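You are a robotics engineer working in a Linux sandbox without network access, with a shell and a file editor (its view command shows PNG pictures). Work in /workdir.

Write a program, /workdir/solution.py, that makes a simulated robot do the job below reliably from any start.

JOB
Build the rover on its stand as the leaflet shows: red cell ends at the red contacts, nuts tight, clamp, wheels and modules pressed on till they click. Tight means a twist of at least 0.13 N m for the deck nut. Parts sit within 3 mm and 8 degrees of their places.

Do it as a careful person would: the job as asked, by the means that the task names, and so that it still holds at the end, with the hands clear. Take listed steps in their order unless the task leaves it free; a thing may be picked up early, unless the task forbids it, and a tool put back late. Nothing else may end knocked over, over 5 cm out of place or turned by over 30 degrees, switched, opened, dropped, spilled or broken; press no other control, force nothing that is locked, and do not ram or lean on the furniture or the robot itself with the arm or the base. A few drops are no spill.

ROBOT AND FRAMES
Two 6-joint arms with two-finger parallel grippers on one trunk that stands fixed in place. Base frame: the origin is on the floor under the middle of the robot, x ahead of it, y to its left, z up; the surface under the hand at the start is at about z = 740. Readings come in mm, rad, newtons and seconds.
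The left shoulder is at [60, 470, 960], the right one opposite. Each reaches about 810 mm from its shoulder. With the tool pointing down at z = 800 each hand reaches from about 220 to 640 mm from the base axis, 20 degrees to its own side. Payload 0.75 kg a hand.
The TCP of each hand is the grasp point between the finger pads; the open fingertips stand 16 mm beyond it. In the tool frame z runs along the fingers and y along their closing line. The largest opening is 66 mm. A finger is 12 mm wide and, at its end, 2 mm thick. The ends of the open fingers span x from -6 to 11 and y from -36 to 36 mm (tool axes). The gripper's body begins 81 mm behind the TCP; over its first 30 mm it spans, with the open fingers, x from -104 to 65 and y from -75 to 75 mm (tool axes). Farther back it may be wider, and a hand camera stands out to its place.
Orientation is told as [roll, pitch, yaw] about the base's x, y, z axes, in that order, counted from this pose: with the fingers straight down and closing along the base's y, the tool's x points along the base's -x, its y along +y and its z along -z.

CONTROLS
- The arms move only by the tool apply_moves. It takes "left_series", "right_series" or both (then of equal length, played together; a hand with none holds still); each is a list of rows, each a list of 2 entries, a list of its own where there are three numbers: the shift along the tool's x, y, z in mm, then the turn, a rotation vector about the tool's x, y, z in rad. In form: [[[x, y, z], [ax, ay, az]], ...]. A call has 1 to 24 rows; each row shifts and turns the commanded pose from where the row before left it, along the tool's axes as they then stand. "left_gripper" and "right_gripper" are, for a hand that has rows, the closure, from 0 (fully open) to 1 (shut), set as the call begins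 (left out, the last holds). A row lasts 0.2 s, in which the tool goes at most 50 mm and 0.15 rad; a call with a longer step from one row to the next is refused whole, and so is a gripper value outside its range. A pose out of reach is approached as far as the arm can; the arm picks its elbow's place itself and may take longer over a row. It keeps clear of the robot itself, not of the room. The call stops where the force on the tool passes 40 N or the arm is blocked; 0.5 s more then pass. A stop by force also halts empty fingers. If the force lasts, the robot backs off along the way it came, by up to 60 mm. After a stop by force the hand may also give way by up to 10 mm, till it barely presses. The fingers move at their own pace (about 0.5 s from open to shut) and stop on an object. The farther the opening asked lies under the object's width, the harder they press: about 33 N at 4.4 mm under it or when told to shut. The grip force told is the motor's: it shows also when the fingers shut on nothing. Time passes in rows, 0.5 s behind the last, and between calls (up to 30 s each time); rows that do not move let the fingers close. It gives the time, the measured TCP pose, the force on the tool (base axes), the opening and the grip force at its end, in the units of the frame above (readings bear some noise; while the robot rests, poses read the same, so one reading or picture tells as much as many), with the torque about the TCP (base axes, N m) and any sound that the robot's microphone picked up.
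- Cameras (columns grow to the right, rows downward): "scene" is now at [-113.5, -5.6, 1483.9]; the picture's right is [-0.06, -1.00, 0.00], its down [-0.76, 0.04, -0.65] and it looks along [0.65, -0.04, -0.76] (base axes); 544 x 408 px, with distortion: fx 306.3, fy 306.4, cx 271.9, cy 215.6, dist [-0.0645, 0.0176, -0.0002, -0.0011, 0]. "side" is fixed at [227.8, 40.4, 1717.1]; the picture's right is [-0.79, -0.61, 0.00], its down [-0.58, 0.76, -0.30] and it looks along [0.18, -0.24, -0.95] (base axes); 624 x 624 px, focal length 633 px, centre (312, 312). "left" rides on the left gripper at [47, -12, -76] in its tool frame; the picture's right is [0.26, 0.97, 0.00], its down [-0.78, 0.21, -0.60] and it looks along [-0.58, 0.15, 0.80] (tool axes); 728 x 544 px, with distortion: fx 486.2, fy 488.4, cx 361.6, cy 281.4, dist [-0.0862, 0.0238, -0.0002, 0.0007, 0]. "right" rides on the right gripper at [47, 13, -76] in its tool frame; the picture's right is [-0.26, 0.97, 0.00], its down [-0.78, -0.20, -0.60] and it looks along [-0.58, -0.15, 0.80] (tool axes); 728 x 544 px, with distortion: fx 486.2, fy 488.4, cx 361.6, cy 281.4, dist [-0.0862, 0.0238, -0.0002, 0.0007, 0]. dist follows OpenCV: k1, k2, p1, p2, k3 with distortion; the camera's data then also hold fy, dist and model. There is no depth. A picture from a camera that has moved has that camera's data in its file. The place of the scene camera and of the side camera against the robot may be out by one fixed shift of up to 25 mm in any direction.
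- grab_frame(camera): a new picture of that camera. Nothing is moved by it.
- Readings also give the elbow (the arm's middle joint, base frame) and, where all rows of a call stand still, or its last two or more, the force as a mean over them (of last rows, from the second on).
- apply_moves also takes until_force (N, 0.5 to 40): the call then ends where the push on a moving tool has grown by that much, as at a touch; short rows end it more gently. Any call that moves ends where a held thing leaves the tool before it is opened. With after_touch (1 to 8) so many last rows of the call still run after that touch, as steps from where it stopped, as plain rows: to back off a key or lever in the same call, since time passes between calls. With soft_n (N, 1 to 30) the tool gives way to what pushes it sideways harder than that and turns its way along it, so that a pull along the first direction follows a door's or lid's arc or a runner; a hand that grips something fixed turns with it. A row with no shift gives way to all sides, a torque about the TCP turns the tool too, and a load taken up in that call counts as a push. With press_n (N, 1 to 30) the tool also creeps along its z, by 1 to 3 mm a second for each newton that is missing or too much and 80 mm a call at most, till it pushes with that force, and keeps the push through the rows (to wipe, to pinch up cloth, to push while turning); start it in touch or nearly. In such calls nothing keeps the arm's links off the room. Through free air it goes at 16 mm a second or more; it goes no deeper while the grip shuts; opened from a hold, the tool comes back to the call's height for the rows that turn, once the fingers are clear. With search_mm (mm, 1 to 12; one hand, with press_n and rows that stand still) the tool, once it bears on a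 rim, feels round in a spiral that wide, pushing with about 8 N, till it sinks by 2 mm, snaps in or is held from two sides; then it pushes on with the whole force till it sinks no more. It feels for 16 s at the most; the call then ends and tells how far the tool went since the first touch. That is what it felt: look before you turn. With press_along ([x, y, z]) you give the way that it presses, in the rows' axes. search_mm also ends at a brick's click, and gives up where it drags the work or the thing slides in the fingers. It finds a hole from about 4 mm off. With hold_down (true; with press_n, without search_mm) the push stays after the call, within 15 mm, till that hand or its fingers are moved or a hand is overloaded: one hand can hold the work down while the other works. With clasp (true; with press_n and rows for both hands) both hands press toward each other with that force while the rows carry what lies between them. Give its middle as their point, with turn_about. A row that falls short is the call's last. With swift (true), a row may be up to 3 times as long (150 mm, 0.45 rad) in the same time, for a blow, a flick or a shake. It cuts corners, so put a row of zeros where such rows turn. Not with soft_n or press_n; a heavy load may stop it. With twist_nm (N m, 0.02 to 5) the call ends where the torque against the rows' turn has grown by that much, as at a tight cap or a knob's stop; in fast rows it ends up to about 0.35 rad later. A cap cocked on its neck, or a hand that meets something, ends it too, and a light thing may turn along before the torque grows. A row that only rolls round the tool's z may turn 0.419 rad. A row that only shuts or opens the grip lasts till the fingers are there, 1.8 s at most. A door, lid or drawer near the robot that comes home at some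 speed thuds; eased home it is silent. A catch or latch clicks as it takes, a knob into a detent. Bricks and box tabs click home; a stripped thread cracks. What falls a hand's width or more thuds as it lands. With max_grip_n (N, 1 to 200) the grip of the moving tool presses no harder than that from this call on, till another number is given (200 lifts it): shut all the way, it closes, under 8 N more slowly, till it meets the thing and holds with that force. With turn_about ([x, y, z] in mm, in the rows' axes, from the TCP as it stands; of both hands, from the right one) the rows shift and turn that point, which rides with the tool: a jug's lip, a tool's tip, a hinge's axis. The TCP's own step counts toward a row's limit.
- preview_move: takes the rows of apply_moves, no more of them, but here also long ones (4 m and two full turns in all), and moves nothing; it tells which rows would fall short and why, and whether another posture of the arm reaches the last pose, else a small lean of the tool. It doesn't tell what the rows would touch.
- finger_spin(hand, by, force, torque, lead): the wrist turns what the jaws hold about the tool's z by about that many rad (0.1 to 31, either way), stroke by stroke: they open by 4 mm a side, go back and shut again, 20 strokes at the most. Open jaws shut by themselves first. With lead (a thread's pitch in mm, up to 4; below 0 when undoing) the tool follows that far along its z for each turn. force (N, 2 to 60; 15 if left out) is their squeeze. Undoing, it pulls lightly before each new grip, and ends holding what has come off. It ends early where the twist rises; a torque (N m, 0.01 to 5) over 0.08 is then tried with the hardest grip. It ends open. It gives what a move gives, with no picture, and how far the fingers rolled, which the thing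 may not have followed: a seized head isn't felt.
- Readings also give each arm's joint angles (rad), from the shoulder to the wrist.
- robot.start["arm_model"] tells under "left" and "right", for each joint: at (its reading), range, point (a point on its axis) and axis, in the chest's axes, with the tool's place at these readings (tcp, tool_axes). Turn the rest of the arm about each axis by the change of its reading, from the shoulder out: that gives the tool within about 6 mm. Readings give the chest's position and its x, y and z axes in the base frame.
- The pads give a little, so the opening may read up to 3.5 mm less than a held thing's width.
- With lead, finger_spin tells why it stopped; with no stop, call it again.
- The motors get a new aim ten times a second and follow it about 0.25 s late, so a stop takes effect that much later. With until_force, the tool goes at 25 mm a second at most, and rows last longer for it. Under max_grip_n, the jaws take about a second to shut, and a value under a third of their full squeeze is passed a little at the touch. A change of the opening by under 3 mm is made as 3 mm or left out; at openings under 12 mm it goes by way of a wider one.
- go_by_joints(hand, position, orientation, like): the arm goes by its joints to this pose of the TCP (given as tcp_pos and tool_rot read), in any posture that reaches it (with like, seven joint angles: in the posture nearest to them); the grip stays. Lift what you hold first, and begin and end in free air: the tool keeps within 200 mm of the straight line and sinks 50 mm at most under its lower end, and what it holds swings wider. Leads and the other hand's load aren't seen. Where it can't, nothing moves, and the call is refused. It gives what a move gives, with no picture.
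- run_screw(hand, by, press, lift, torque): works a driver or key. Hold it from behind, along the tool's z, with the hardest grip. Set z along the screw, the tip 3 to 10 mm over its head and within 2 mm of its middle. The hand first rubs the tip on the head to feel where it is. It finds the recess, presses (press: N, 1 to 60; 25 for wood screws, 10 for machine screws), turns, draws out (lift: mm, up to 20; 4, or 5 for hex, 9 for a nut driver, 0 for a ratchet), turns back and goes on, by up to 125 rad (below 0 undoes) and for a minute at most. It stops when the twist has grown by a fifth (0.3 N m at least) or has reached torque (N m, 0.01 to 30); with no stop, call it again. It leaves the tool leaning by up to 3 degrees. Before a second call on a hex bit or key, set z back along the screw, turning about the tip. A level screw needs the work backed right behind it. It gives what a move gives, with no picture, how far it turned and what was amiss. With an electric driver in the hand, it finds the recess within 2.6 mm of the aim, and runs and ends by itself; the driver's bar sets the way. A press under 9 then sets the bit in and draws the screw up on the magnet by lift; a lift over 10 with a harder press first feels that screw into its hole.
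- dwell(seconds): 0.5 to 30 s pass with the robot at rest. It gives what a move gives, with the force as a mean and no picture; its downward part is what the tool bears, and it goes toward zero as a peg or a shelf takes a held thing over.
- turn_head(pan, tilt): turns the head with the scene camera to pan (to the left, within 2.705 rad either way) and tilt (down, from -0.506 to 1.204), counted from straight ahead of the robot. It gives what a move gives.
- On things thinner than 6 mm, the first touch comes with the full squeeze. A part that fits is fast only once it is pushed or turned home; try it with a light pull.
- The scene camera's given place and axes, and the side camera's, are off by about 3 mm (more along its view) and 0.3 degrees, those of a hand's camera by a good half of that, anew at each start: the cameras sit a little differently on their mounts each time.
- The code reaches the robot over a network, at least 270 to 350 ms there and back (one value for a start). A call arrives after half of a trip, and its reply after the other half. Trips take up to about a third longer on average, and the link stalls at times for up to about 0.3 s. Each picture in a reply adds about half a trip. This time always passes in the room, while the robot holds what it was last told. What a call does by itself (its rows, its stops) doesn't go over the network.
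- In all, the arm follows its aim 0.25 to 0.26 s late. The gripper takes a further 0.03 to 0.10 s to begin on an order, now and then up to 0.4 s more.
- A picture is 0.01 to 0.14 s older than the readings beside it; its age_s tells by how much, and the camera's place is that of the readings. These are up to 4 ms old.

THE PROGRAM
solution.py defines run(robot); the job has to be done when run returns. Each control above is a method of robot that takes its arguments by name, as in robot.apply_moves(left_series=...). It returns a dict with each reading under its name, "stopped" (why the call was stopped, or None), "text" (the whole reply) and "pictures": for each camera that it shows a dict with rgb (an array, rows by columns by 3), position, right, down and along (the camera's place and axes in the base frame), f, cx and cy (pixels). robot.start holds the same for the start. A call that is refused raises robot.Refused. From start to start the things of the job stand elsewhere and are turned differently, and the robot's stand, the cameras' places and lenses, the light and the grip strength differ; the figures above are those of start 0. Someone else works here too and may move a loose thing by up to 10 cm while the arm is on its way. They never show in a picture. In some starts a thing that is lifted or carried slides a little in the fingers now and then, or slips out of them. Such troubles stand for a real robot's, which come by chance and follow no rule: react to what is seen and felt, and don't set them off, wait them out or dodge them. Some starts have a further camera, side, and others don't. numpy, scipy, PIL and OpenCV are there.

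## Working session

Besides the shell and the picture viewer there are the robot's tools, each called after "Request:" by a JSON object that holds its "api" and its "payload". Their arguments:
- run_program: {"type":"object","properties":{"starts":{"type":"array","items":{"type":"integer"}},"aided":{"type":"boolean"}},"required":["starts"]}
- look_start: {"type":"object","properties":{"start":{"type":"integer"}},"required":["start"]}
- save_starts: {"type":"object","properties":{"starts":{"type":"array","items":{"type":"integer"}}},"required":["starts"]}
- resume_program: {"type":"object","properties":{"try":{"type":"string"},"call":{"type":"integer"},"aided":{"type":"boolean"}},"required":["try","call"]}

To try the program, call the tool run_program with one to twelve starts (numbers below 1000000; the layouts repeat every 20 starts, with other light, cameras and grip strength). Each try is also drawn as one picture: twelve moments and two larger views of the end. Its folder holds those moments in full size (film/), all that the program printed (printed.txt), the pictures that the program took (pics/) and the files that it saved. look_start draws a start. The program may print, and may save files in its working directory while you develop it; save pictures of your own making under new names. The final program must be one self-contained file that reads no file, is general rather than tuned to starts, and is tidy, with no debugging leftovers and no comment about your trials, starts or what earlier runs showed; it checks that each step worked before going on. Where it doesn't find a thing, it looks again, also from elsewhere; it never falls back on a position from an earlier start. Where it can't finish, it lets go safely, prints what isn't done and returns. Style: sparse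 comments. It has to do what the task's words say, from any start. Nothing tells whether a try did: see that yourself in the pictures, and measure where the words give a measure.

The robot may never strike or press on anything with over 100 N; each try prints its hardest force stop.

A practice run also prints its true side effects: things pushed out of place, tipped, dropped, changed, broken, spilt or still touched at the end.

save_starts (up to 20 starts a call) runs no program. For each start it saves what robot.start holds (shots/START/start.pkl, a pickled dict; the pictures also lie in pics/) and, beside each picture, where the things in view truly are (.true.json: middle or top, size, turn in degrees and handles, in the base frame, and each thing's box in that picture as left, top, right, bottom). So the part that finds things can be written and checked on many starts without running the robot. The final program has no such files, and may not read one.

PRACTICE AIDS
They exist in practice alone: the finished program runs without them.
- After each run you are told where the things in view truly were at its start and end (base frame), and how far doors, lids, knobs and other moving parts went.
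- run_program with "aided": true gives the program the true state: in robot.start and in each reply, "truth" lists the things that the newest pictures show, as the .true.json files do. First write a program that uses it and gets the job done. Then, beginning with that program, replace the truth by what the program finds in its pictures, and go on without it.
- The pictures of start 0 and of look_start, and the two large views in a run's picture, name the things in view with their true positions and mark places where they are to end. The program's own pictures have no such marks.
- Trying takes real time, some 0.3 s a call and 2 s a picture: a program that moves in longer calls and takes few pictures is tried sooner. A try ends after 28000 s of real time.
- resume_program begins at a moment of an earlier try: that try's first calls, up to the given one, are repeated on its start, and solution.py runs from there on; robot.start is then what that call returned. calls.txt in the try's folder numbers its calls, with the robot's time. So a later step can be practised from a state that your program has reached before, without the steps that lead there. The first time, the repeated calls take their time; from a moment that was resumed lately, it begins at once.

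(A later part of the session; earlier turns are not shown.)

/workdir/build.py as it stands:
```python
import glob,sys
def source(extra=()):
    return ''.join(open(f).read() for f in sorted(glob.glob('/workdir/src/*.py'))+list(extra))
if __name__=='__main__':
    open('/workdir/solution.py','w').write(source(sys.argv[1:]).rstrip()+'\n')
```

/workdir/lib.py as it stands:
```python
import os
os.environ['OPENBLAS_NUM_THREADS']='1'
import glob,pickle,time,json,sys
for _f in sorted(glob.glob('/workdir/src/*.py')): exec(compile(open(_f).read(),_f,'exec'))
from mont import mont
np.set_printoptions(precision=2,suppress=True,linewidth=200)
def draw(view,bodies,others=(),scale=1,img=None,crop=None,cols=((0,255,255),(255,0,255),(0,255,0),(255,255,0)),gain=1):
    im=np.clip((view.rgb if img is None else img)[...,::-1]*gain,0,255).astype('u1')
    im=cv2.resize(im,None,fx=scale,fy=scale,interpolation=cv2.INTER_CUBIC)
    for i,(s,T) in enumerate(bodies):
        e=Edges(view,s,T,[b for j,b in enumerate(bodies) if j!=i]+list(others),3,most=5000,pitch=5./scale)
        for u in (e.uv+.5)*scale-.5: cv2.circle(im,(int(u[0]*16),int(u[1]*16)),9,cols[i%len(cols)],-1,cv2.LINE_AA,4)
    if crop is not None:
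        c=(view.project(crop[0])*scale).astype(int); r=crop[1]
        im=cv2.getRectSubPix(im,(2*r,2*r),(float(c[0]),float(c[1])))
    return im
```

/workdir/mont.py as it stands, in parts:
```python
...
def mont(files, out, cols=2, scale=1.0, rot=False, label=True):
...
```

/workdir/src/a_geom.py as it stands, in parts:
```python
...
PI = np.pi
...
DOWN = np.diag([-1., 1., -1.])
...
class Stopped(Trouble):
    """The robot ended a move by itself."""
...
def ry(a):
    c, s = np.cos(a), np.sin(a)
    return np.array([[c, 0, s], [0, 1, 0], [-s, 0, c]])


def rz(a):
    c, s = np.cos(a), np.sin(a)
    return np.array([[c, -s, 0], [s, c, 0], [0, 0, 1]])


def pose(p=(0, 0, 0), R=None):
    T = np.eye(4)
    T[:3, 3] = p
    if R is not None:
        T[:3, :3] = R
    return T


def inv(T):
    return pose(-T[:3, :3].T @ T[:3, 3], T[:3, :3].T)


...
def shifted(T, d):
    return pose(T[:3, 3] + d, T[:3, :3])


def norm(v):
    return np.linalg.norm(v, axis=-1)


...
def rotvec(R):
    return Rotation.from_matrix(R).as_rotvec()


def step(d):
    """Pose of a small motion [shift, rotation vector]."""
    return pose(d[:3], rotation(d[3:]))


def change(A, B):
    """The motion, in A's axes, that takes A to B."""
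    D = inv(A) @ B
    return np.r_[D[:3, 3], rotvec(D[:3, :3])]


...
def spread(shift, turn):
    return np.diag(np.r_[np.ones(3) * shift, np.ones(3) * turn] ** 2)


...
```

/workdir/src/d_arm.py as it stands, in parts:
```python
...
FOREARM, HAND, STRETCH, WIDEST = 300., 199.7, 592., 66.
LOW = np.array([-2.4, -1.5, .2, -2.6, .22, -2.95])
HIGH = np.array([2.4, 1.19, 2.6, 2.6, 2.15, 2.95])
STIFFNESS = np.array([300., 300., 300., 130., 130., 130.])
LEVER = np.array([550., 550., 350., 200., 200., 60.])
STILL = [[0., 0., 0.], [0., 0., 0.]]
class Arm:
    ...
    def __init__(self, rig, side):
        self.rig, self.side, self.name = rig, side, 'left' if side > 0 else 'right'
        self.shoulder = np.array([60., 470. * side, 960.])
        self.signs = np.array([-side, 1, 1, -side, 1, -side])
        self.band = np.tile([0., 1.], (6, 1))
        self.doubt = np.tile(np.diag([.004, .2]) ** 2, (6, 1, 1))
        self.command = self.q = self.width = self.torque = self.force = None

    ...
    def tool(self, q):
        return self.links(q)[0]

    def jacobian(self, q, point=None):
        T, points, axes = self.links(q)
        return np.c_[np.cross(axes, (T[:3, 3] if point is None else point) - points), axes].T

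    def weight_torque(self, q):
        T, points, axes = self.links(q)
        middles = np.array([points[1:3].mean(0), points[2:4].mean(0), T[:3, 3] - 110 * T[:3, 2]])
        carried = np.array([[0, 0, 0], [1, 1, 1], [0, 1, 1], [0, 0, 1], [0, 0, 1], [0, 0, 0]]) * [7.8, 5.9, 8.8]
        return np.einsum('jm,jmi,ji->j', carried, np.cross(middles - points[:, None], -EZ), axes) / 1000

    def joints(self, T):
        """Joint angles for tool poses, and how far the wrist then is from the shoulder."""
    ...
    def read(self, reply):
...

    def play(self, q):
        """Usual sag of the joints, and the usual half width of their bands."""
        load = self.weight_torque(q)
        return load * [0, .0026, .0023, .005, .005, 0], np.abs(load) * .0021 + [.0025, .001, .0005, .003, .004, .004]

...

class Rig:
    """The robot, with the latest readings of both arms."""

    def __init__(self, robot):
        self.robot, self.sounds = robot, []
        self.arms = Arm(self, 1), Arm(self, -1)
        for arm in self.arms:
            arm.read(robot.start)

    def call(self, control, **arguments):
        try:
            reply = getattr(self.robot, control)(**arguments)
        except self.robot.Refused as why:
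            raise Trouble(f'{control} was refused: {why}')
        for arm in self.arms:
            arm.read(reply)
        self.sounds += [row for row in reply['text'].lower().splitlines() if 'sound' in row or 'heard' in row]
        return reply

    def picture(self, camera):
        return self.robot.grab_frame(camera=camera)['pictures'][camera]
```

Request:
{"api": "run_program", "payload": {"starts": [4,8]}}

```text
start 4: the program ran to its end; ended at 149 s after 68 calls; force stops 0; side effects: none; picture: runs/012_start4/film.png
truly, at the start (base frame, mm): gear motor middle [446.0, 9.0, 759.0], turned 167.0 degrees; rover cell middle [526.0, 10.0, 757.0], turned 7.0 degrees; gear motor middle [446.0, -289.0, 759.0], turned 13.0 degrees; rover cell middle [566.0, 10.0, 757.0], turned -173.0 degrees; deck spacer middle [575.0, -411.0, 765.0], turned -119.0 degrees; deck spacer middle [510.0, -545.0, 757.0], turned -134.0 degrees; deck spacer middle [499.0, -327.0, 765.0], turned -128.0 degrees; deck spacer middle [427.0, -473.0, 765.0], turned -62.0 degrees; rover deck middle [483.0, 135.0, 772.0], turned -90.0 degrees; rover wheel middle [372.0, 2.0, 774.0], turned 71.0 degrees; rover wheel middle [372.0, -282.0, 774.0], turned 111.0 degrees; motor clamp middle [560.0, -305.0, 753.0], turned -90.0 degrees; deck nut middle [412.0, -350.0, 754.0], turned -90.0 degrees; deck nut middle [429.0, -556.0, 746.0], turned 88.0 degrees; deck nut middle [364.0, -350.0, 754.0], turned -90.0 degrees; deck nut middle [335.0, -475.0, 754.0], turned 80.0 degrees
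truly, at the end (base frame, mm): gear motor middle [446.0, 9.0, 759.0], turned 167.0 degrees; rover cell middle [526.0, 10.0, 757.0], turned 7.0 degrees; gear motor middle [446.0, -289.0, 759.0], turned 13.0 degrees; rover cell middle [566.0, 10.0, 757.0], turned -173.0 degrees; deck spacer middle [575.0, -411.0, 765.0], turned -119.0 degrees; deck spacer middle [510.0, -545.0, 757.0], turned -134.0 degrees; deck spacer middle [499.0, -327.0, 765.0], turned -128.0 degrees; deck spacer middle [427.0, -473.0, 765.0], turned -62.0 degrees; rover deck middle [483.0, 135.0, 772.0], turned -90.0 degrees; rover wheel middle [372.0, 2.0, 774.0], turned 71.0 degrees; rover wheel middle [372.0, -282.0, 774.0], turned 111.0 degrees; motor clamp middle [560.0, -305.0, 753.0], turned -90.0 degrees; deck nut middle [412.0, -350.0, 754.0], turned -90.0 degrees; deck nut middle [429.0, -556.0, 746.0], turned 88.0 degrees; deck nut middle [364.0, -350.0, 754.0], turned -90.0 degrees; deck nut middle [335.0, -475.0, 754.0], turned 80.0 degrees

start 8: the program ran to its end; ended at 156 s after 132 calls; force stops 0; side effects: none; picture: runs/012_start8/film.png
truly, at the start (base frame, mm): gear motor middle [446.0, 9.0, 759.0], turned 167.0 degrees; rover cell middle [526.0, 10.0, 757.0], turned 8.0 degrees; gear motor middle [446.0, -289.0, 759.0], turned 13.0 degrees; rover cell middle [566.0, 10.0, 757.0], turned -172.0 degrees; deck spacer middle [558.0, -407.0, 765.0], turned 36.0 degrees; deck spacer middle [473.0, -498.0, 757.0], turned -23.0 degrees; deck spacer middle [470.0, -355.0, 765.0], turned -90.0 degrees; deck spacer middle [435.0, -471.0, 765.0], turned -18.0 degrees; rover deck middle [483.0, 135.0, 772.0], turned -90.0 degrees; rover wheel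 middle [372.0, 2.0, 774.0], turned 72.0 degrees; rover wheel middle [372.0, -282.0, 774.0], turned 109.0 degrees; motor clamp middle [562.0, -290.0, 753.0], turned 76.0 degrees; deck nut middle [423.0, -354.0, 754.0], turned 100.0 degrees; deck nut middle [412.0, -400.0, 754.0], turned -90.0 degrees; deck nut middle [364.0, -350.0, 754.0], turned -90.0 degrees; deck nut middle [336.0, -451.0, 754.0], turned 148.0 degrees
truly, at the end (base frame, mm): gear motor middle [446.0, 9.0, 759.0], turned 167.0 degrees; rover cell middle [526.0, 10.0, 757.0], turned 8.0 degrees; gear motor middle [446.0, -289.0, 759.0], turned 13.0 degrees; rover cell middle [566.0, 10.0, 757.0], turned -172.0 degrees; deck spacer middle [558.0, -407.0, 765.0], turned 36.0 degrees; deck spacer middle [473.0, -498.0, 757.0], turned -23.0 degrees; deck spacer middle [470.0, -355.0, 765.0], turned -90.0 degrees; deck spacer middle [435.0, -471.0, 765.0], turned -18.0 degrees; rover deck middle [483.0, 135.0, 772.0], turned -90.0 degrees; rover wheel middle [372.0, 2.0, 774.0], turned 72.0 degrees; rover wheel middle [372.0, -282.0, 774.0], turned 109.0 degrees; motor clamp middle [562.0, -290.0, 753.0], turned 76.0 degrees; deck nut middle [423.0, -354.0, 754.0], turned 100.0 degrees; deck nut middle [412.0, -400.0, 754.0], turned -90.0 degrees; deck nut middle [364.0, -350.0, 754.0], turned -90.0 degrees; deck nut middle [336.0, -451.0, 754.0], turned 148.0 degrees
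```

```bash
cd /workdir && cat runs/012_start4/out.txt runs/012_start8/out.txt | sed 's/  */ /g'
```

```text
yaw
[[-0. 0.5 -3.2 0.8 -0.8 -1.7 nan 0.2 -0.6 0.8 0.5 -3.3 -0.7]
 [-0.3 0.6 -3.4 -2.1 3.5 4.8 nan -0. -0.2 0.7 0.6 -2.1 -1.2]
 [-0.2 0. -2.2 1.1 -0.6 0.3 nan -0.1 0.2 0.1 -0.7 -3.5 -0.4]
 [ 0.1 -0.1 -3.3 -0.7 3.1 1.5 nan 1.2 0.2 0.4 0. 0.2 0. ]
 [ 0.5 0.2 -3.5 -0.6 0.3 -0.2 nan 0.2 -0.3 0.8 1.4 -0.1 -1.2]
 [ 0.2 0.1 -4.1 1.6 4. -2. nan -0.2 -0.4 1.2 -2.9 -0.4 0.5]
 [ 0.2 0.2 -2.9 -1.8 -0.5 2.2 nan 0.6 0. 1.3 -0.4 -0.8 0.5]
 [ 0.6 -0.3 -2.2 0.5 0.2 0.6 nan -0.3 -0.5 0.7 2.2 -0.6 -1.2]
 [ 0.1 -0.3 -1.9 1.6 -1.9 1.6 nan -0.2 -0.7 2.1 -0.8 -0. 0.9]
 [ 0.3 0.5 -1.9 -1.1 2.3 -0.3 nan -0.3 -0.3 2.5 -1.3 -1.5 -2.1]
 [ 0.3 0.1 -1.9 0.6 -1.3 -1.4 nan -0.8 -0.1 2.3 0.3 1.7 -0.6]
 [-0.9 -0.9 -1.7 -1.1 0.8 -0.3 nan 0.7 -0.4 1.4 3.7 -1.4 -0.9]
 [ 0.2 0.1 -1.3 0.8 -1.7 -1.1 nan -0.4 -0.2 2.7 1.9 0.2 2.2]
 [-0.5 -0.3 -1.3 1.8 -2.6 0.6 nan -0.1 0.2 2.6 -3.1 -0. 4.2]
 [-0.6 1. -0.1 0.5 0. 0. nan 0.3 -0.1 2.7 1.8 2.9 -3.2]
 [-1. 0.6 -1.3 -1.3 -1. -0.2 nan 0.5 0.1 3.3 -1. 0.3 -1.9]
 [-0.7 0.4 -2.2 1.8 0.9 -0.2 nan -1.2 -0.5 1.9 0.8 0.6 -0.2]
 [ 0.1 -0.4 -0.5 0.7 1.2 0.1 nan -0.3 0.1 4. 1.1 0. -2.6]
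 [ 0.5 1.2 0.7 -2.9 0.6 1.2 nan 1.2 0.4 2.6 -0.9 1. -2.4]
 [ 0.7 0.3 0.3 -2.6 -1.6 -0.2 nan -0.3 -0.3 3.8 -1. 2. 4.8]]
y
[[-0.4 0. -2.1 0.5 -2.1 4.7 nan -0.7 -0.4 -0.7 1.3 -1.5 2.5]
 [ 0.2 -0.4 -1.5 3. -1.5 0. nan 0.2 0.3 -0.1 0.4 3.1 -1.2]
 [-0.1 -0.3 -1.2 -1.2 -0.5 -2.2 nan -0.3 0.3 -0.1 1.5 1.7 5.2]
 [ 0.2 -0. -1.9 0.5 -0.8 1. nan -0.3 -0.2 0.2 -1.9 0.9 -0.5]
 [ 0.2 -0.5 -0.9 1.5 -2.5 -0.5 nan 0.4 -0.1 1. -0.1 0.7 3.5]
 [ 0.2 0.1 -1.1 -1.3 0.3 -3.5 nan 0.2 0.8 0.8 1.3 -1.4 -1.8]
 [ 0.1 0.4 -1. 1.3 0.1 -2.5 nan 0.8 0.3 0.7 -1.3 -0.8 -5. ]
 [-0.1 0.5 -0.3 3.2 1.2 -3.3 nan -0.3 -0.5 1. -1.5 0.8 0.1]
 [ 0.5 0.6 -0.8 -1.3 2.2 3.4 nan 0.2 -0.7 1.6 -2.6 -1.3 -3. ]
 [-0.1 0.2 0.4 -2.4 0.3 -0.4 nan -0.3 -0.5 1.7 0.4 -0.5 4.8]
 [-0.2 -0.4 -0.7 -0.2 2.3 1.3 nan -0. 0.3 2.1 0.2 -3.2 4.3]
 [ 0.1 -0.1 0.6 0.4 0.8 -3.8 nan -0.4 0.1 2.3 -1.6 2. -3.3]]
yaw
[[ 0.1 0.4 0.3 -4.3 0.2 -2.7 nan 0.1 0.7 0.6 -3.5 -1.4 -2.7]
 [ 0.2 0. 0. 1.4 3.4 -1.5 nan -0.2 0.3 0. -0.5 -1.2 -3.4]
 [-0.3 0.3 0.1 1. 3.4 -2.6 nan -0.2 0.6 -0.2 -2.6 -2.3 0.2]
 [-0.1 0.4 -0.1 -0.6 -1.3 -0.8 nan -0.1 0.1 -0.2 1.5 2.2 -0.5]
 [ 0.1 -0.7 -0.1 1.2 1.9 -0.3 nan -0.1 -0.3 0.3 -0.3 0.5 -2.8]
 [ 0.2 0.1 0.4 -0.6 -2.9 0.9 nan 0.4 -0.3 -0. -0.3 4.8 -2.1]
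 [ 0.1 0.1 -0.2 0.1 -2. 2.1 nan 0.4 0. -0.3 1.8 1.2 0.8]
 [ 0.2 -0.6 0.3 2.1 -2.9 1.9 nan -0. 0. -0.2 2.2 0.5 0.1]
 [-0.1 0. -0.2 1.4 3.7 -0.1 nan -0.2 0.1 -0.3 1.5 -3.2 -3. ]
 [-0.2 0.5 0. -3.8 -1.2 5. nan -0.2 -0.1 -0.4 0.8 -4.2 -0.5]
 [ 0.1 -0.2 0.3 0.8 1.3 0.3 nan 0. 0.1 -0.5 -2.2 2.7 -0.5]
 [-0.2 -0.3 0.1 -0.9 2.3 3. nan 0. 0.4 -0.3 -2.2 0.1 -2.1]
 [ 0.4 -0.2 0. 1.3 -2.2 2.8 nan -0.1 -0.2 -0. -0.5 -2.9 0.5]
 [-0.2 -0.3 0.3 2.5 2.7 0.7 nan 0.1 -0.3 -0.1 2.5 3. 2.7]
 [ 0.1 0. 0.1 -2.4 2.8 3.1 nan -0.2 0.3 -0.2 -0.7 -2.4 1.5]
 [-0. -0.2 0.2 -1.7 -1.1 3.6 nan -0.2 -0.2 0. 1.3 -1.2 3.2]
 [ 0.4 -0.1 0.2 -0.5 -5.1 -3.5 nan 0.5 0.2 0.1 -2.6 -1.7 -2.9]
 [ 0. -0.1 0. -4.3 -1.6 -2.9 nan -0. -0.1 0.3 1.4 3.5 -0.7]
 [-0.1 -0. 0.1 4.1 1.9 -0.8 nan -0.2 0. 0.1 2.5 0.3 1.6]
 [-0.1 -0.7 -0.1 4.3 -1.2 -1. nan -0.3 0.2 -0.2 -0.9 -0.7 3.5]]
y
[[ 0.2 -0.2 0.2 3.5 2. 0.3 nan 0.1 0.1 0.2 -1.5 2.7 -1.4]
 [ 0.1 -0. -0.1 1.7 2. -1. nan -0.2 0.2 0.2 -0. 4. -1.7]
 [ 0.2 -0.1 0.1 -0. 2.4 0.3 nan -0.2 0.1 0.3 0.1 3.8 -1.5]
 [ 0.1 -0.7 0.2 1.3 -1.1 -0.1 nan -0.2 -0. -0.1 -1.3 -3.9 -1.8]
 [-0.1 -0.3 -0.4 1.8 -4.6 0.4 nan 0. -0.5 0.2 1.8 -3.7 -1.3]
 [-0.3 0.1 -0.2 0.3 1.9 0.2 nan 0.1 0.3 -0. -1.4 0.6 0.1]
 [ 0.3 0.4 0. -1.4 -2.5 0.5 nan 0.2 0.2 0. -3.1 -0.9 0.6]
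 [ 0.2 0. -0.1 1.8 -3.7 -0.4 nan 0.5 0.1 -0.3 0. 1.3 -0.2]
 [-0.2 -0.2 0. 1.8 -4.2 0.8 nan -0.4 0.3 -0. 0.1 2.3 0.3]
 [-0. 0.2 -0.3 -5.1 1. 4.1 nan 0.1 0.5 0. -1.5 -2.6 -0.1]
 [ 0.3 0.1 0.2 1.5 -0.2 0.1 nan -0.1 -0.5 -0. 1.5 -3.1 0.4]
 [-0.4 0.1 0.1 -1.2 4.3 1. nan -0.4 -0.2 -0.3 -0.7 2.2 0.5]]
```

```bash
cd /workdir
python3 - <<'EOF'
s=open('/workdir/src/d_arm.py').read()
a=s.index('    def play(self, q):'); b=s.index('class Rig:')
new='''    def play(self, q, band=None):
        """How far the joints sag from their commands, and the half widths of their bands."""
        band = self.band if band is None else band
        load = self.weight_torque(q)
        return load * SAG + band[..., :6], (np.abs(load) * .0021 + IDLE_PLAY) * band[..., 6:]

    def order_for(self, q, way=0):
        """The command that brings the joints to q when they move in the given ways (0: keeps them there)."""
        sag, half = self.play(q)
        return q - sag + way * half

    def scatter(self, shift, turn):
        """Covariance of the joints for a scatter of the tool's pose."""
        back = np.linalg.inv(self.jacobian(self.q))
        return back @ spread(shift, turn) @ back.T

    def learn(self, before, turned):
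        sag, half = self.play(self.q)
        moved, off = self.q - before, self.q - self.command - sag
        travel = np.abs(moved) @ LEVER
        self.doubt[:6, :6] += np.diag(IDLE_PLAY + half / 3) ** 2 * min(.06 + travel / 400, .4) ** 2
        self.doubt[:6, :6] += self.scatter(.05, TURN_NOISE * 1.3 * turned)
        self.doubt[6:, 6:] += np.eye(6) * (.01 + min(travel / 4000, .05)) ** 2
        slid = (np.abs(moved) > .0016) & (moved * off < .3 * half * np.abs(moved))
        way = np.where(slid, np.sign(moved), -np.sign(off))
        used = slid | (np.abs(off) > half)
        H = np.c_[np.eye(6), np.diag(-way * half / self.band[6:])][used]
        noise = (self.scatter(SHIFT_NOISE, 0) + np.eye(6) * .0006 ** 2)[used][:, used]
        gain = self.doubt @ H.T @ np.linalg.inv(H @ self.doubt @ H.T + noise)
        self.band += gain @ (off + way * half)[used]
        self.doubt -= gain @ H @ self.doubt
        self.band[6:] = np.clip(self.band[6:], .4, 1.8)

    @property
    def command(self):
        return self.joints(self.aim)[0]

    def resume(self):
        """Sets the command anew; in free air only."""
        order = self.order_for(self.q)
        self.aim = self.tool(order)
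        self.rig.call('go_by_joints', hand=self.name, position=self.aim[:3, 3].tolist(),
                      orientation=Rotation.from_matrix(self.aim[:3, :3] @ DOWN).as_euler('xyz').tolist(),
                      like=np.insert(order * self.signs, 2, 0).tolist())

    def rows(self, orders, pace):
        """Rows of apply_moves that lead through the given commands, each with the pose commanded at its end."""
        rows, aim, q = [], self.aim, self.command
        for goal in orders:
            goal = np.clip(goal, LOW - .06, HIGH + .025)
            whole, count = change(aim, self.tool(goal)), 1
            straight = norm(whole[3:]) < 1e-5 and norm(whole[:3]) < 40
            while True:
                poses = [aim @ step(whole * f) if straight else self.tool(q + (goal - q) * f)
                         for f in np.linspace(0, 1, count + 1)]
                steps = np.array([change(a, b) for a, b in zip(poses, poses[1:])])
                over = max(norm(steps[:, :3]).max() / pace, norm(steps[:, 3:]).max() / .145)
                if over <= 1:
                    break
                count = max(count + 1, int(count * over))
            for T in poses[1:]:
                d = change(aim, T)
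                d = np.r_[d[:3].round(1), d[3:].round(4) * (not straight)]
                aim = aim @ step(d)
                rows.append(([d[:3].tolist(), d[3:].tolist()], aim))
            q = goal
        return rows

    def send(self, orders, pace=40., **options):
        rows = self.rows(orders, pace)
        for first in range(0, len(rows), 24):
            series, aims = zip(*rows[first:first + 24])
            reply = self.rig.call('apply_moves', **{self.name + '_series': list(series)}, **options)
            self.aim = aims[-1]
            if reply['stopped']:
                self.aim = self.tool(self.order_for(self.q))
                raise Stopped(reply['stopped'])

    def slide(self, path, pace=40., **options):
        """Moves the joints along a path, making up for their friction."""
        before = [self.q, *path]
        orders = [self.order_for(b, np.clip((b - a) * 250, -1, 1)) for a, b in zip(before, path)]
        self.send(orders, pace, **options)

    def nudge(self, point, motion, weights, free=True):
        """Makes a small motion (base axes) of a point that rides with the tool, as exactly as the weights ask.

        Aims scatter, and more so when they turn. So commands are tried on the friction model first.
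        """
        rng, before = np.random.default_rng(0), self.q
        J = self.jacobian(before, point)
        wanted = np.linalg.solve(J, motion)
        sag, half = self.play(before, rng.multivariate_normal(self.band, self.doubt, 24))
        led = self.tool(self.order_for(before + wanted, np.clip(wanted * 400, -1, 1)))
        options = []
        for turned, aim in enumerate((shifted(self.aim, motion[:3]), led)):
            order = self.joints(aim)[0]
            back = np.linalg.inv(self.jacobian(order))
            noise = rng.normal(size=(24, 6)) * np.repeat([SHIFT_NOISE, TURN_NOISE * 1.4 * turned], 3)
            rest, d = order + sag + (noise - noise.mean(0)) @ back.T, np.zeros(3)
            for width in (2.5, 1.2, .5, .2):
                tries = d + rng.normal(size=(200, 3)) * width * np.linspace(0, 1, 200)[:, None] ** .3
                middle = rest + (tries @ back[:, :3].T)[:, None]
                miss = (np.clip(before, middle - half, middle + half) - before - wanted) @ (weights @ J).T
                cost = (miss ** 2).sum(2).mean(1) + .002 * (tries ** 2).sum(1)
                d = tries[cost.argmin()]
            options.append((cost.min() + .06 * turned, turned, shifted(aim, d)))
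        _, turned, aim = min(options, key=lambda o: o[0])
        self.send([self.joints(aim)[0]], 2.5)
        if free:
            self.learn(before, turned)

    def open_to(self, width, wait=3, **options):
        self.rig.call('apply_moves', **{self.name + '_series': [STILL] * wait,
                                        self.name + '_gripper': float(np.clip(1 - width / WIDEST, 0, 1))}, **options)


'''
s=s[:a]+new+s[b:]
s=s.replace('''        self.band = np.tile([0., 1.], (6, 1))
        self.doubt = np.tile(np.diag([.004, .2]) ** 2, (6, 1, 1))
        self.command = self.q =''','''        self.band = np.repeat([0., 1.], 6)
        self.doubt = np.diag(np.repeat([.003, .2], 6)) ** 2
        self.aim = self.q =''')
s=s.replace("STIFFNESS = np.array([300., 300., 300., 130., 130., 130.])\n","""STIFFNESS = np.array([250., 280., 220., 65., 75., 65.])
SAG = np.array([0, .0026, .0023, .005, .005, 0])
IDLE_PLAY = np.array([.0025, .001, .0005, .003, .004, .004])
SHIFT_NOISE, TURN_NOISE = .3, .0025
""")
open('/workdir/src/d_arm.py','w').write(s)
EOF
cat > exp/s6.py <<'EOF'

import os, pickle
def run(robot):
    start = int(os.getcwd().split('start')[-1]); np.set_printoptions(precision=1,suppress=True,linewidth=200)
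    rig = Rig(robot); L, A = rig.arms; rng = np.random.default_rng(start); out = open('out.txt', 'w')
    for a in rig.arms: a.resume()
    L.slide([L.joints(pose([250, 400, 1000], DOWN))[0]]); res = []
    for k in range(12):
        while True:
            T = pose([rng.uniform(330, 620), rng.uniform(-400, -20), 880], rz(rng.uniform(-1, 1.5)) @ ry(-rng.uniform(0, .7)) @ rz(rng.choice([0, PI / 2, PI])) @ DOWN)
            q, far = A.joints(T)
            if 500 < far < 585 and (q > LOW).all() and (q < HIGH).all(): break
        A.slide([A.joints(shifted(T, [0, 0, 45]))[0], A.joints(shifted(T, [0, 0, 20]))[0]]); A.learn(A.joints(shifted(T, [0, 0, 45]))[0], 1); r = []
        W = np.diag([1, 1, .3, 20, 20, 30])
        def miss(G): C = A.tool(A.q); return np.r_[G[:3, 3] - C[:3, 3], rotvec(G[:3, :3] @ C[:3, :3].T)]
        for h in (15, 10.5, 7, 4, 1.5, -1, -3.5):
            G = shifted(T, [0, 0, h]); R0 = A.aim[:3, :3]; A.nudge(A.tool(A.q)[:3, 3], miss(G), W); e = miss(G); r.append([*e[:3], *e[3:] * 1e3, norm(rotvec(R0.T @ A.aim[:3, :3])) > 1e-6])
        r = np.array(r); res.append(r); print(int(far), norm(r[:, :2].T.T), r[:, 2], r[:, 6].astype(int), r[-1, 3:6], file=out)
    res = np.array(res); np.set_printoptions(precision=2); print(np.sqrt((res ** 2).mean(0)), A.band[:6] * 1e3, A.band[6:], file=out)
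    out.close()
EOF
python3 build.py exp/s6.py
```

```text
(no output)
```

Request:
{"api": "run_program", "payload": {"starts": [4,8]}}

```text
start 4: the program ran to its end; ended at 150 s after 101 calls; force stops 0; side effects: none; picture: runs/013_start4/film.png
truly, at the start (base frame, mm): gear motor middle [446.0, 9.0, 759.0], turned 167.0 degrees; rover cell middle [526.0, 10.0, 757.0], turned 7.0 degrees; gear motor middle [446.0, -289.0, 759.0], turned 13.0 degrees; rover cell middle [566.0, 10.0, 757.0], turned -173.0 degrees; deck spacer middle [575.0, -411.0, 765.0], turned -119.0 degrees; deck spacer middle [510.0, -545.0, 757.0], turned -134.0 degrees; deck spacer middle [499.0, -327.0, 765.0], turned -128.0 degrees; deck spacer middle [427.0, -473.0, 765.0], turned -62.0 degrees; rover deck middle [483.0, 135.0, 772.0], turned -90.0 degrees; rover wheel middle [372.0, 2.0, 774.0], turned 71.0 degrees; rover wheel middle [372.0, -282.0, 774.0], turned 111.0 degrees; motor clamp middle [560.0, -305.0, 753.0], turned -90.0 degrees; deck nut middle [412.0, -350.0, 754.0], turned -90.0 degrees; deck nut middle [429.0, -556.0, 746.0], turned 88.0 degrees; deck nut middle [364.0, -350.0, 754.0], turned -90.0 degrees; deck nut middle [335.0, -475.0, 754.0], turned 80.0 degrees
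truly, at the end (base frame, mm): gear motor middle [446.0, 9.0, 759.0], turned 167.0 degrees; rover cell middle [526.0, 10.0, 757.0], turned 7.0 degrees; gear motor middle [446.0, -289.0, 759.0], turned 13.0 degrees; rover cell middle [566.0, 10.0, 757.0], turned -173.0 degrees; deck spacer middle [575.0, -411.0, 765.0], turned -119.0 degrees; deck spacer middle [510.0, -545.0, 757.0], turned -134.0 degrees; deck spacer middle [499.0, -327.0, 765.0], turned -128.0 degrees; deck spacer middle [427.0, -473.0, 765.0], turned -62.0 degrees; rover deck middle [483.0, 135.0, 772.0], turned -90.0 degrees; rover wheel middle [372.0, 2.0, 774.0], turned 71.0 degrees; rover wheel middle [372.0, -282.0, 774.0], turned 111.0 degrees; motor clamp middle [560.0, -305.0, 753.0], turned -90.0 degrees; deck nut middle [412.0, -350.0, 754.0], turned -90.0 degrees; deck nut middle [429.0, -556.0, 746.0], turned 88.0 degrees; deck nut middle [364.0, -350.0, 754.0], turned -90.0 degrees; deck nut middle [335.0, -475.0, 754.0], turned 80.0 degrees

start 8: the program ran to its end; ended at 163 s after 99 calls; force stops 0; side effects: none; picture: runs/013_start8/film.png
truly, at the start (base frame, mm): gear motor middle [446.0, 9.0, 759.0], turned 167.0 degrees; rover cell middle [526.0, 10.0, 757.0], turned 8.0 degrees; gear motor middle [446.0, -289.0, 759.0], turned 13.0 degrees; rover cell middle [566.0, 10.0, 757.0], turned -172.0 degrees; deck spacer middle [558.0, -407.0, 765.0], turned 36.0 degrees; deck spacer middle [473.0, -498.0, 757.0], turned -23.0 degrees; deck spacer middle [470.0, -355.0, 765.0], turned -90.0 degrees; deck spacer middle [435.0, -471.0, 765.0], turned -18.0 degrees; rover deck middle [483.0, 135.0, 772.0], turned -90.0 degrees; rover wheel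 middle [372.0, 2.0, 774.0], turned 72.0 degrees; rover wheel middle [372.0, -282.0, 774.0], turned 109.0 degrees; motor clamp middle [562.0, -290.0, 753.0], turned 76.0 degrees; deck nut middle [423.0, -354.0, 754.0], turned 100.0 degrees; deck nut middle [412.0, -400.0, 754.0], turned -90.0 degrees; deck nut middle [364.0, -350.0, 754.0], turned -90.0 degrees; deck nut middle [336.0, -451.0, 754.0], turned 148.0 degrees
truly, at the end (base frame, mm): gear motor middle [446.0, 9.0, 759.0], turned 167.0 degrees; rover cell middle [526.0, 10.0, 757.0], turned 8.0 degrees; gear motor middle [446.0, -289.0, 759.0], turned 13.0 degrees; rover cell middle [566.0, 10.0, 757.0], turned -172.0 degrees; deck spacer middle [558.0, -407.0, 765.0], turned 36.0 degrees; deck spacer middle [473.0, -498.0, 757.0], turned -23.0 degrees; deck spacer middle [470.0, -355.0, 765.0], turned -90.0 degrees; deck spacer middle [435.0, -471.0, 765.0], turned -18.0 degrees; rover deck middle [483.0, 135.0, 772.0], turned -90.0 degrees; rover wheel middle [372.0, 2.0, 774.0], turned 72.0 degrees; rover wheel middle [372.0, -282.0, 774.0], turned 109.0 degrees; motor clamp middle [562.0, -290.0, 753.0], turned 76.0 degrees; deck nut middle [423.0, -354.0, 754.0], turned 100.0 degrees; deck nut middle [412.0, -400.0, 754.0], turned -90.0 degrees; deck nut middle [364.0, -350.0, 754.0], turned -90.0 degrees; deck nut middle [336.0, -451.0, 754.0], turned 148.0 degrees
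```

```bash
cd /workdir && cat runs/013_start4/out.txt runs/013_start8/out.txt | sed 's/  */ /g'
```

```text
526 [1. 0.1 0.4 0.3 0.6 0.7 0.6] [ 1.8 0. 1.2 -0.3 0.1 0.9 -0.7] [0 0 0 0 0 0 0] [11.3 -6.8 -1.4]
556 [1.5 1.4 1.4 0.4 0.4 0.8 0.8] [ 1. -0.3 -0.4 -0.2 0.1 -2.6 -0.5] [1 0 0 0 0 0 0] [ 4.1 -11.7 -1.2]
550 [0.7 0.5 0.5 0.4 0.3 0.5 0.6] [-0. 0.9 1.9 -1.2 0.3 -0.7 -0.1] [0 0 0 0 0 0 0] [ 3.9 -10.8 -0. ]
547 [1.2 0.4 0.2 0.4 0.7 0.4 0.4] [ 0.3 0.3 -2.3 -0.1 -0.2 0.4 0.1] [0 0 0 0 0 0 0] [-0.5 4.6 1.8]
546 [0.2 0.2 0.6 0.3 0.6 0.4 0.4] [ 1.2 0.3 -1. -0.7 0.7 -0.6 -0.9] [1 0 0 0 0 0 0] [8.5 1.3 1.6]
513 [0.3 0.5 0.4 0.5 0.2 0.6 0.5] [ 0. 0.1 0.6 -1.2 0.6 -1.1 1. ] [0 0 0 0 0 0 0] [-0.7 -5.8 3.4]
505 [0.7 0.5 0.4 0.6 0.1 0.5 0.1] [ 0.3 -0.5 0.8 1.2 -0.2 -0.2 0.2] [0 0 0 0 0 0 0] [-0.5 -0.7 1. ]
558 [1.5 0.6 0.5 0.5 0.1 0.3 0.2] [ 1.3 0.3 -0.4 -0.6 -0.4 -0.9 -0.7] [0 0 0 0 0 0 0] [-4.1 -2.5 0.5]
545 [0.4 0.4 0.8 0.4 0.5 0.6 0.2] [ 0. -0.5 -0.2 -0.1 0.3 0.3 0.3] [0 0 0 0 0 0 0] [ 8.2 -3.1 -2.7]
540 [1. 0.7 0.5 0.3 0.3 1.3 1.1] [ 4.5 0.2 1.9 -1.2 -1.1 -1.6 -0.9] [0 0 0 0 0 0 0] [ 1.1 3. -0.6]
522 [0.7 0.1 1.2 0.3 0.1 0.3 0.3] [ 0.3 -0.5 -0.2 0.3 -0.7 -0. -0.1] [0 0 0 0 0 0 0] [ 7.9 -6.8 -3.2]
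508 [0.5 1.2 0.3 0.4 0.4 0.5 0.6] [ 1.2 1.3 0.7 -0.4 -0.9 -0.9 1. ] [0 1 0 0 0 0 0] [ 0.8 -7.2 -4.6]
[[0.68 0.61 1.57 4.26 2.59 4.29 0.41]
 [0.56 0.37 0.55 4.35 3.55 3.66 0.29]
 [0.61 0.32 1.18 4.94 3.92 3.37 0. ]
 [0.31 0.26 0.75 4.42 3.43 2.71 0. ]
 [0.32 0.27 0.56 4.99 4.21 2.34 0. ]
 [0.4 0.46 1.08 4.99 4.33 2.48 0. ]
 [0.37 0.41 0.64 5.64 6.33 2.26 0. ]] [-0.23 3.08 -5.51 1.62 1.54 -0.88] [1.4 0.84 0.72 1.11 1.11 0.95]
542 [1.5 2.3 1.2 0.9 1.6 1.3 0.4] [ 2.8 4.4 -0.8 -0.2 -1.6 1.9 -0.6] [1 1 1 0 0 0 0] [-1.2 -5.9 -4.1]
513 [0.1 0.5 0.3 1.2 1.3 1.2 0.7] [ 0.6 1.4 -0.3 -1.3 -1.8 -1.7 -0.3] [0 0 0 0 0 0 0] [ 4.3 -3.1 4.8]
542 [1. 0.9 0.3 1.1 0.3 0.4 0.3] [ 3. 1.7 0.3 -0.9 0.3 -1.6 -0.7] [0 0 0 0 0 0 0] [ 9.5 -5.1 -1.8]
536 [1.7 0.7 0.7 1. 0.4 0.2 0.4] [ 1. 0.6 -0.3 0.2 -0.2 0.5 -0.1] [0 0 0 0 0 0 0] [ 0.6 -0.6 -7.8]
522 [0.7 0.7 0.4 0.3 0.4 0.4 0.6] [-0.5 -0.4 -0.1 0.7 0.1 -1.4 1.4] [0 0 0 0 0 0 0] [ 0.3 -0.6 3.2]
547 [0.9 0.4 0.6 0.7 0.4 0.5 0.5] [ 0.2 0.6 1.2 0.1 0.2 -0.7 -0. ] [1 0 0 0 0 0 0] [ 5.5 -6.1 1.6]
547 [1.2 1.6 0.4 0.3 0.9 0.9 1.1] [ 2.8 1.1 -0.2 -0.8 -1.4 1.1 0.6] [1 0 0 0 0 0 0] [-8.2 3.8 -7.3]
510 [0.3 0.5 0.3 0.2 0.1 0.3 0.4] [ 0.3 0.9 1.1 0. -0.9 -0.9 -0.1] [0 0 0 0 0 0 0] [ 0. -2.5 3.8]
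519 [0.3 0.3 0.2 0.3 0.5 0.2 0.2] [ 1.3 -1.5 -0.3 -0.1 2.2 0.1 -1.3] [0 0 0 0 0 0 0] [-2.1 1.9 -5. ]
506 [1.4 0.7 0.1 0.3 0.3 0.2 0.2] [ 0.1 -1.9 -0.7 -0.2 0.1 0.3 -0.6] [1 1 0 0 0 0 0] [ 0.4 0.7 -1.6]
508 [0.9 0.6 0.7 0.9 0.6 0.5 0.3] [ 1.3 0.7 -0.6 -0.6 0.4 0.5 -0.2] [0 0 0 0 0 0 0] [ 1.7 2.9 -0.2]
536 [1.4 1.1 0.3 0.5 0.4 0.5 0.6] [ 1.1 0.1 0.5 -0.5 -0.3 -0.7 -1.3] [0 0 0 0 0 0 0] [ 2.6 1.9 -2. ]
[[0.83 0.7 1.62 4.45 3.46 4.77 0.58]
 [0.81 0.61 1.67 4.92 4.74 4.33 0.41]
 [0.43 0.32 0.62 4.99 4.95 4.42 0.29]
 [0.55 0.47 0.6 4.06 5.08 4.11 0. ]
 [0.36 0.63 1.07 4.55 4.75 4.06 0. ]
 [0.48 0.44 1.08 4.13 3.79 3.84 0. ]
 [0.32 0.42 0.77 4.3 3.48 4.25 0. ]] [-0.7 4.39 -9.25 5.86 7.48 -2.58] [1.18 0.88 0.62 0.88 0.62 0.58]
```

```bash
cd /workdir && cat > tmp/v3.py <<'EOF'
from lib import *
ims=[]
for s in (0,1,5,10,13,18):
    st=pickle.load(open(f'shots/{s}/start.pkl','rb')); ims.append(st['pictures']['right']['rgb'][...,::-1])
mont(ims,'tmp/m.png',3,.8)
print(st.keys(), st['pictures'].keys())
EOF
./py tmp/v3.py; cat mont.py py
```

```text
dict_keys(['stopped', 'text', 't', 'left_tcp_pos', 'left_tool_rot', 'left_force', 'left_moment', 'left_gripper_width', 'left_grasp_force', 'left_joint angles', 'left_elbow', 'right_tcp_pos', 'right_tool_rot', 'right_force', 'right_moment', 'right_gripper_width', 'right_grasp_force', 'right_joint angles', 'right_elbow', 'chest position', 'chest axes', 'head pan, tilt', 'pictures', 'arm_model']) dict_keys(['scene', 'right', 'left', 'side'])
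import sys, cv2, numpy as np
def mont(files, out, cols=2, scale=1.0, rot=False, label=True):
    ims=[]
    for f in files:
        im=cv2.imread(f) if isinstance(f,str) else f
        if rot: im=cv2.rotate(im,cv2.ROTATE_180)
        if scale!=1: im=cv2.resize(im,None,fx=scale,fy=scale,interpolation=cv2.INTER_AREA if scale<1 else cv2.INTER_CUBIC)
        im=np.ascontiguousarray(im)
        if label and isinstance(f,str): cv2.putText(im,f.split('/')[-1][:-4],(4,14),0,.5,(0,255,255),1)
        ims.append(im)
    h=max(i.shape[0] for i in ims); w=max(i.shape[1] for i in ims)
    rows=(len(ims)+cols-1)//cols
    M=np.zeros((rows*h,cols*w,3),np.uint8)
    for k,im in enumerate(ims): M[(k//cols)*h:(k//cols)*h+im.shape[0],(k%cols)*w:(k%cols)*w+im.shape[1]]=im
    cv2.imwrite(out,M)
if __name__=='__main__':
    import argparse
    a=argparse.ArgumentParser(); a.add_argument('files',nargs='+'); a.add_argument('-o',default='tmp/m.png'); a.add_argument('-c',type=int,default=2); a.add_argument('-s',type=float,default=1); a.add_argument('-r',action='store_true')
    a=a.parse_args(); mont(a.files,a.o,a.c,a.s,a.r)
#!/bin/sh
rm -f /workdir/tmp/m.png
cd /workdir; PYTHONPATH=$PYTHONPATH:/workdir exec python3 "$@"
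```

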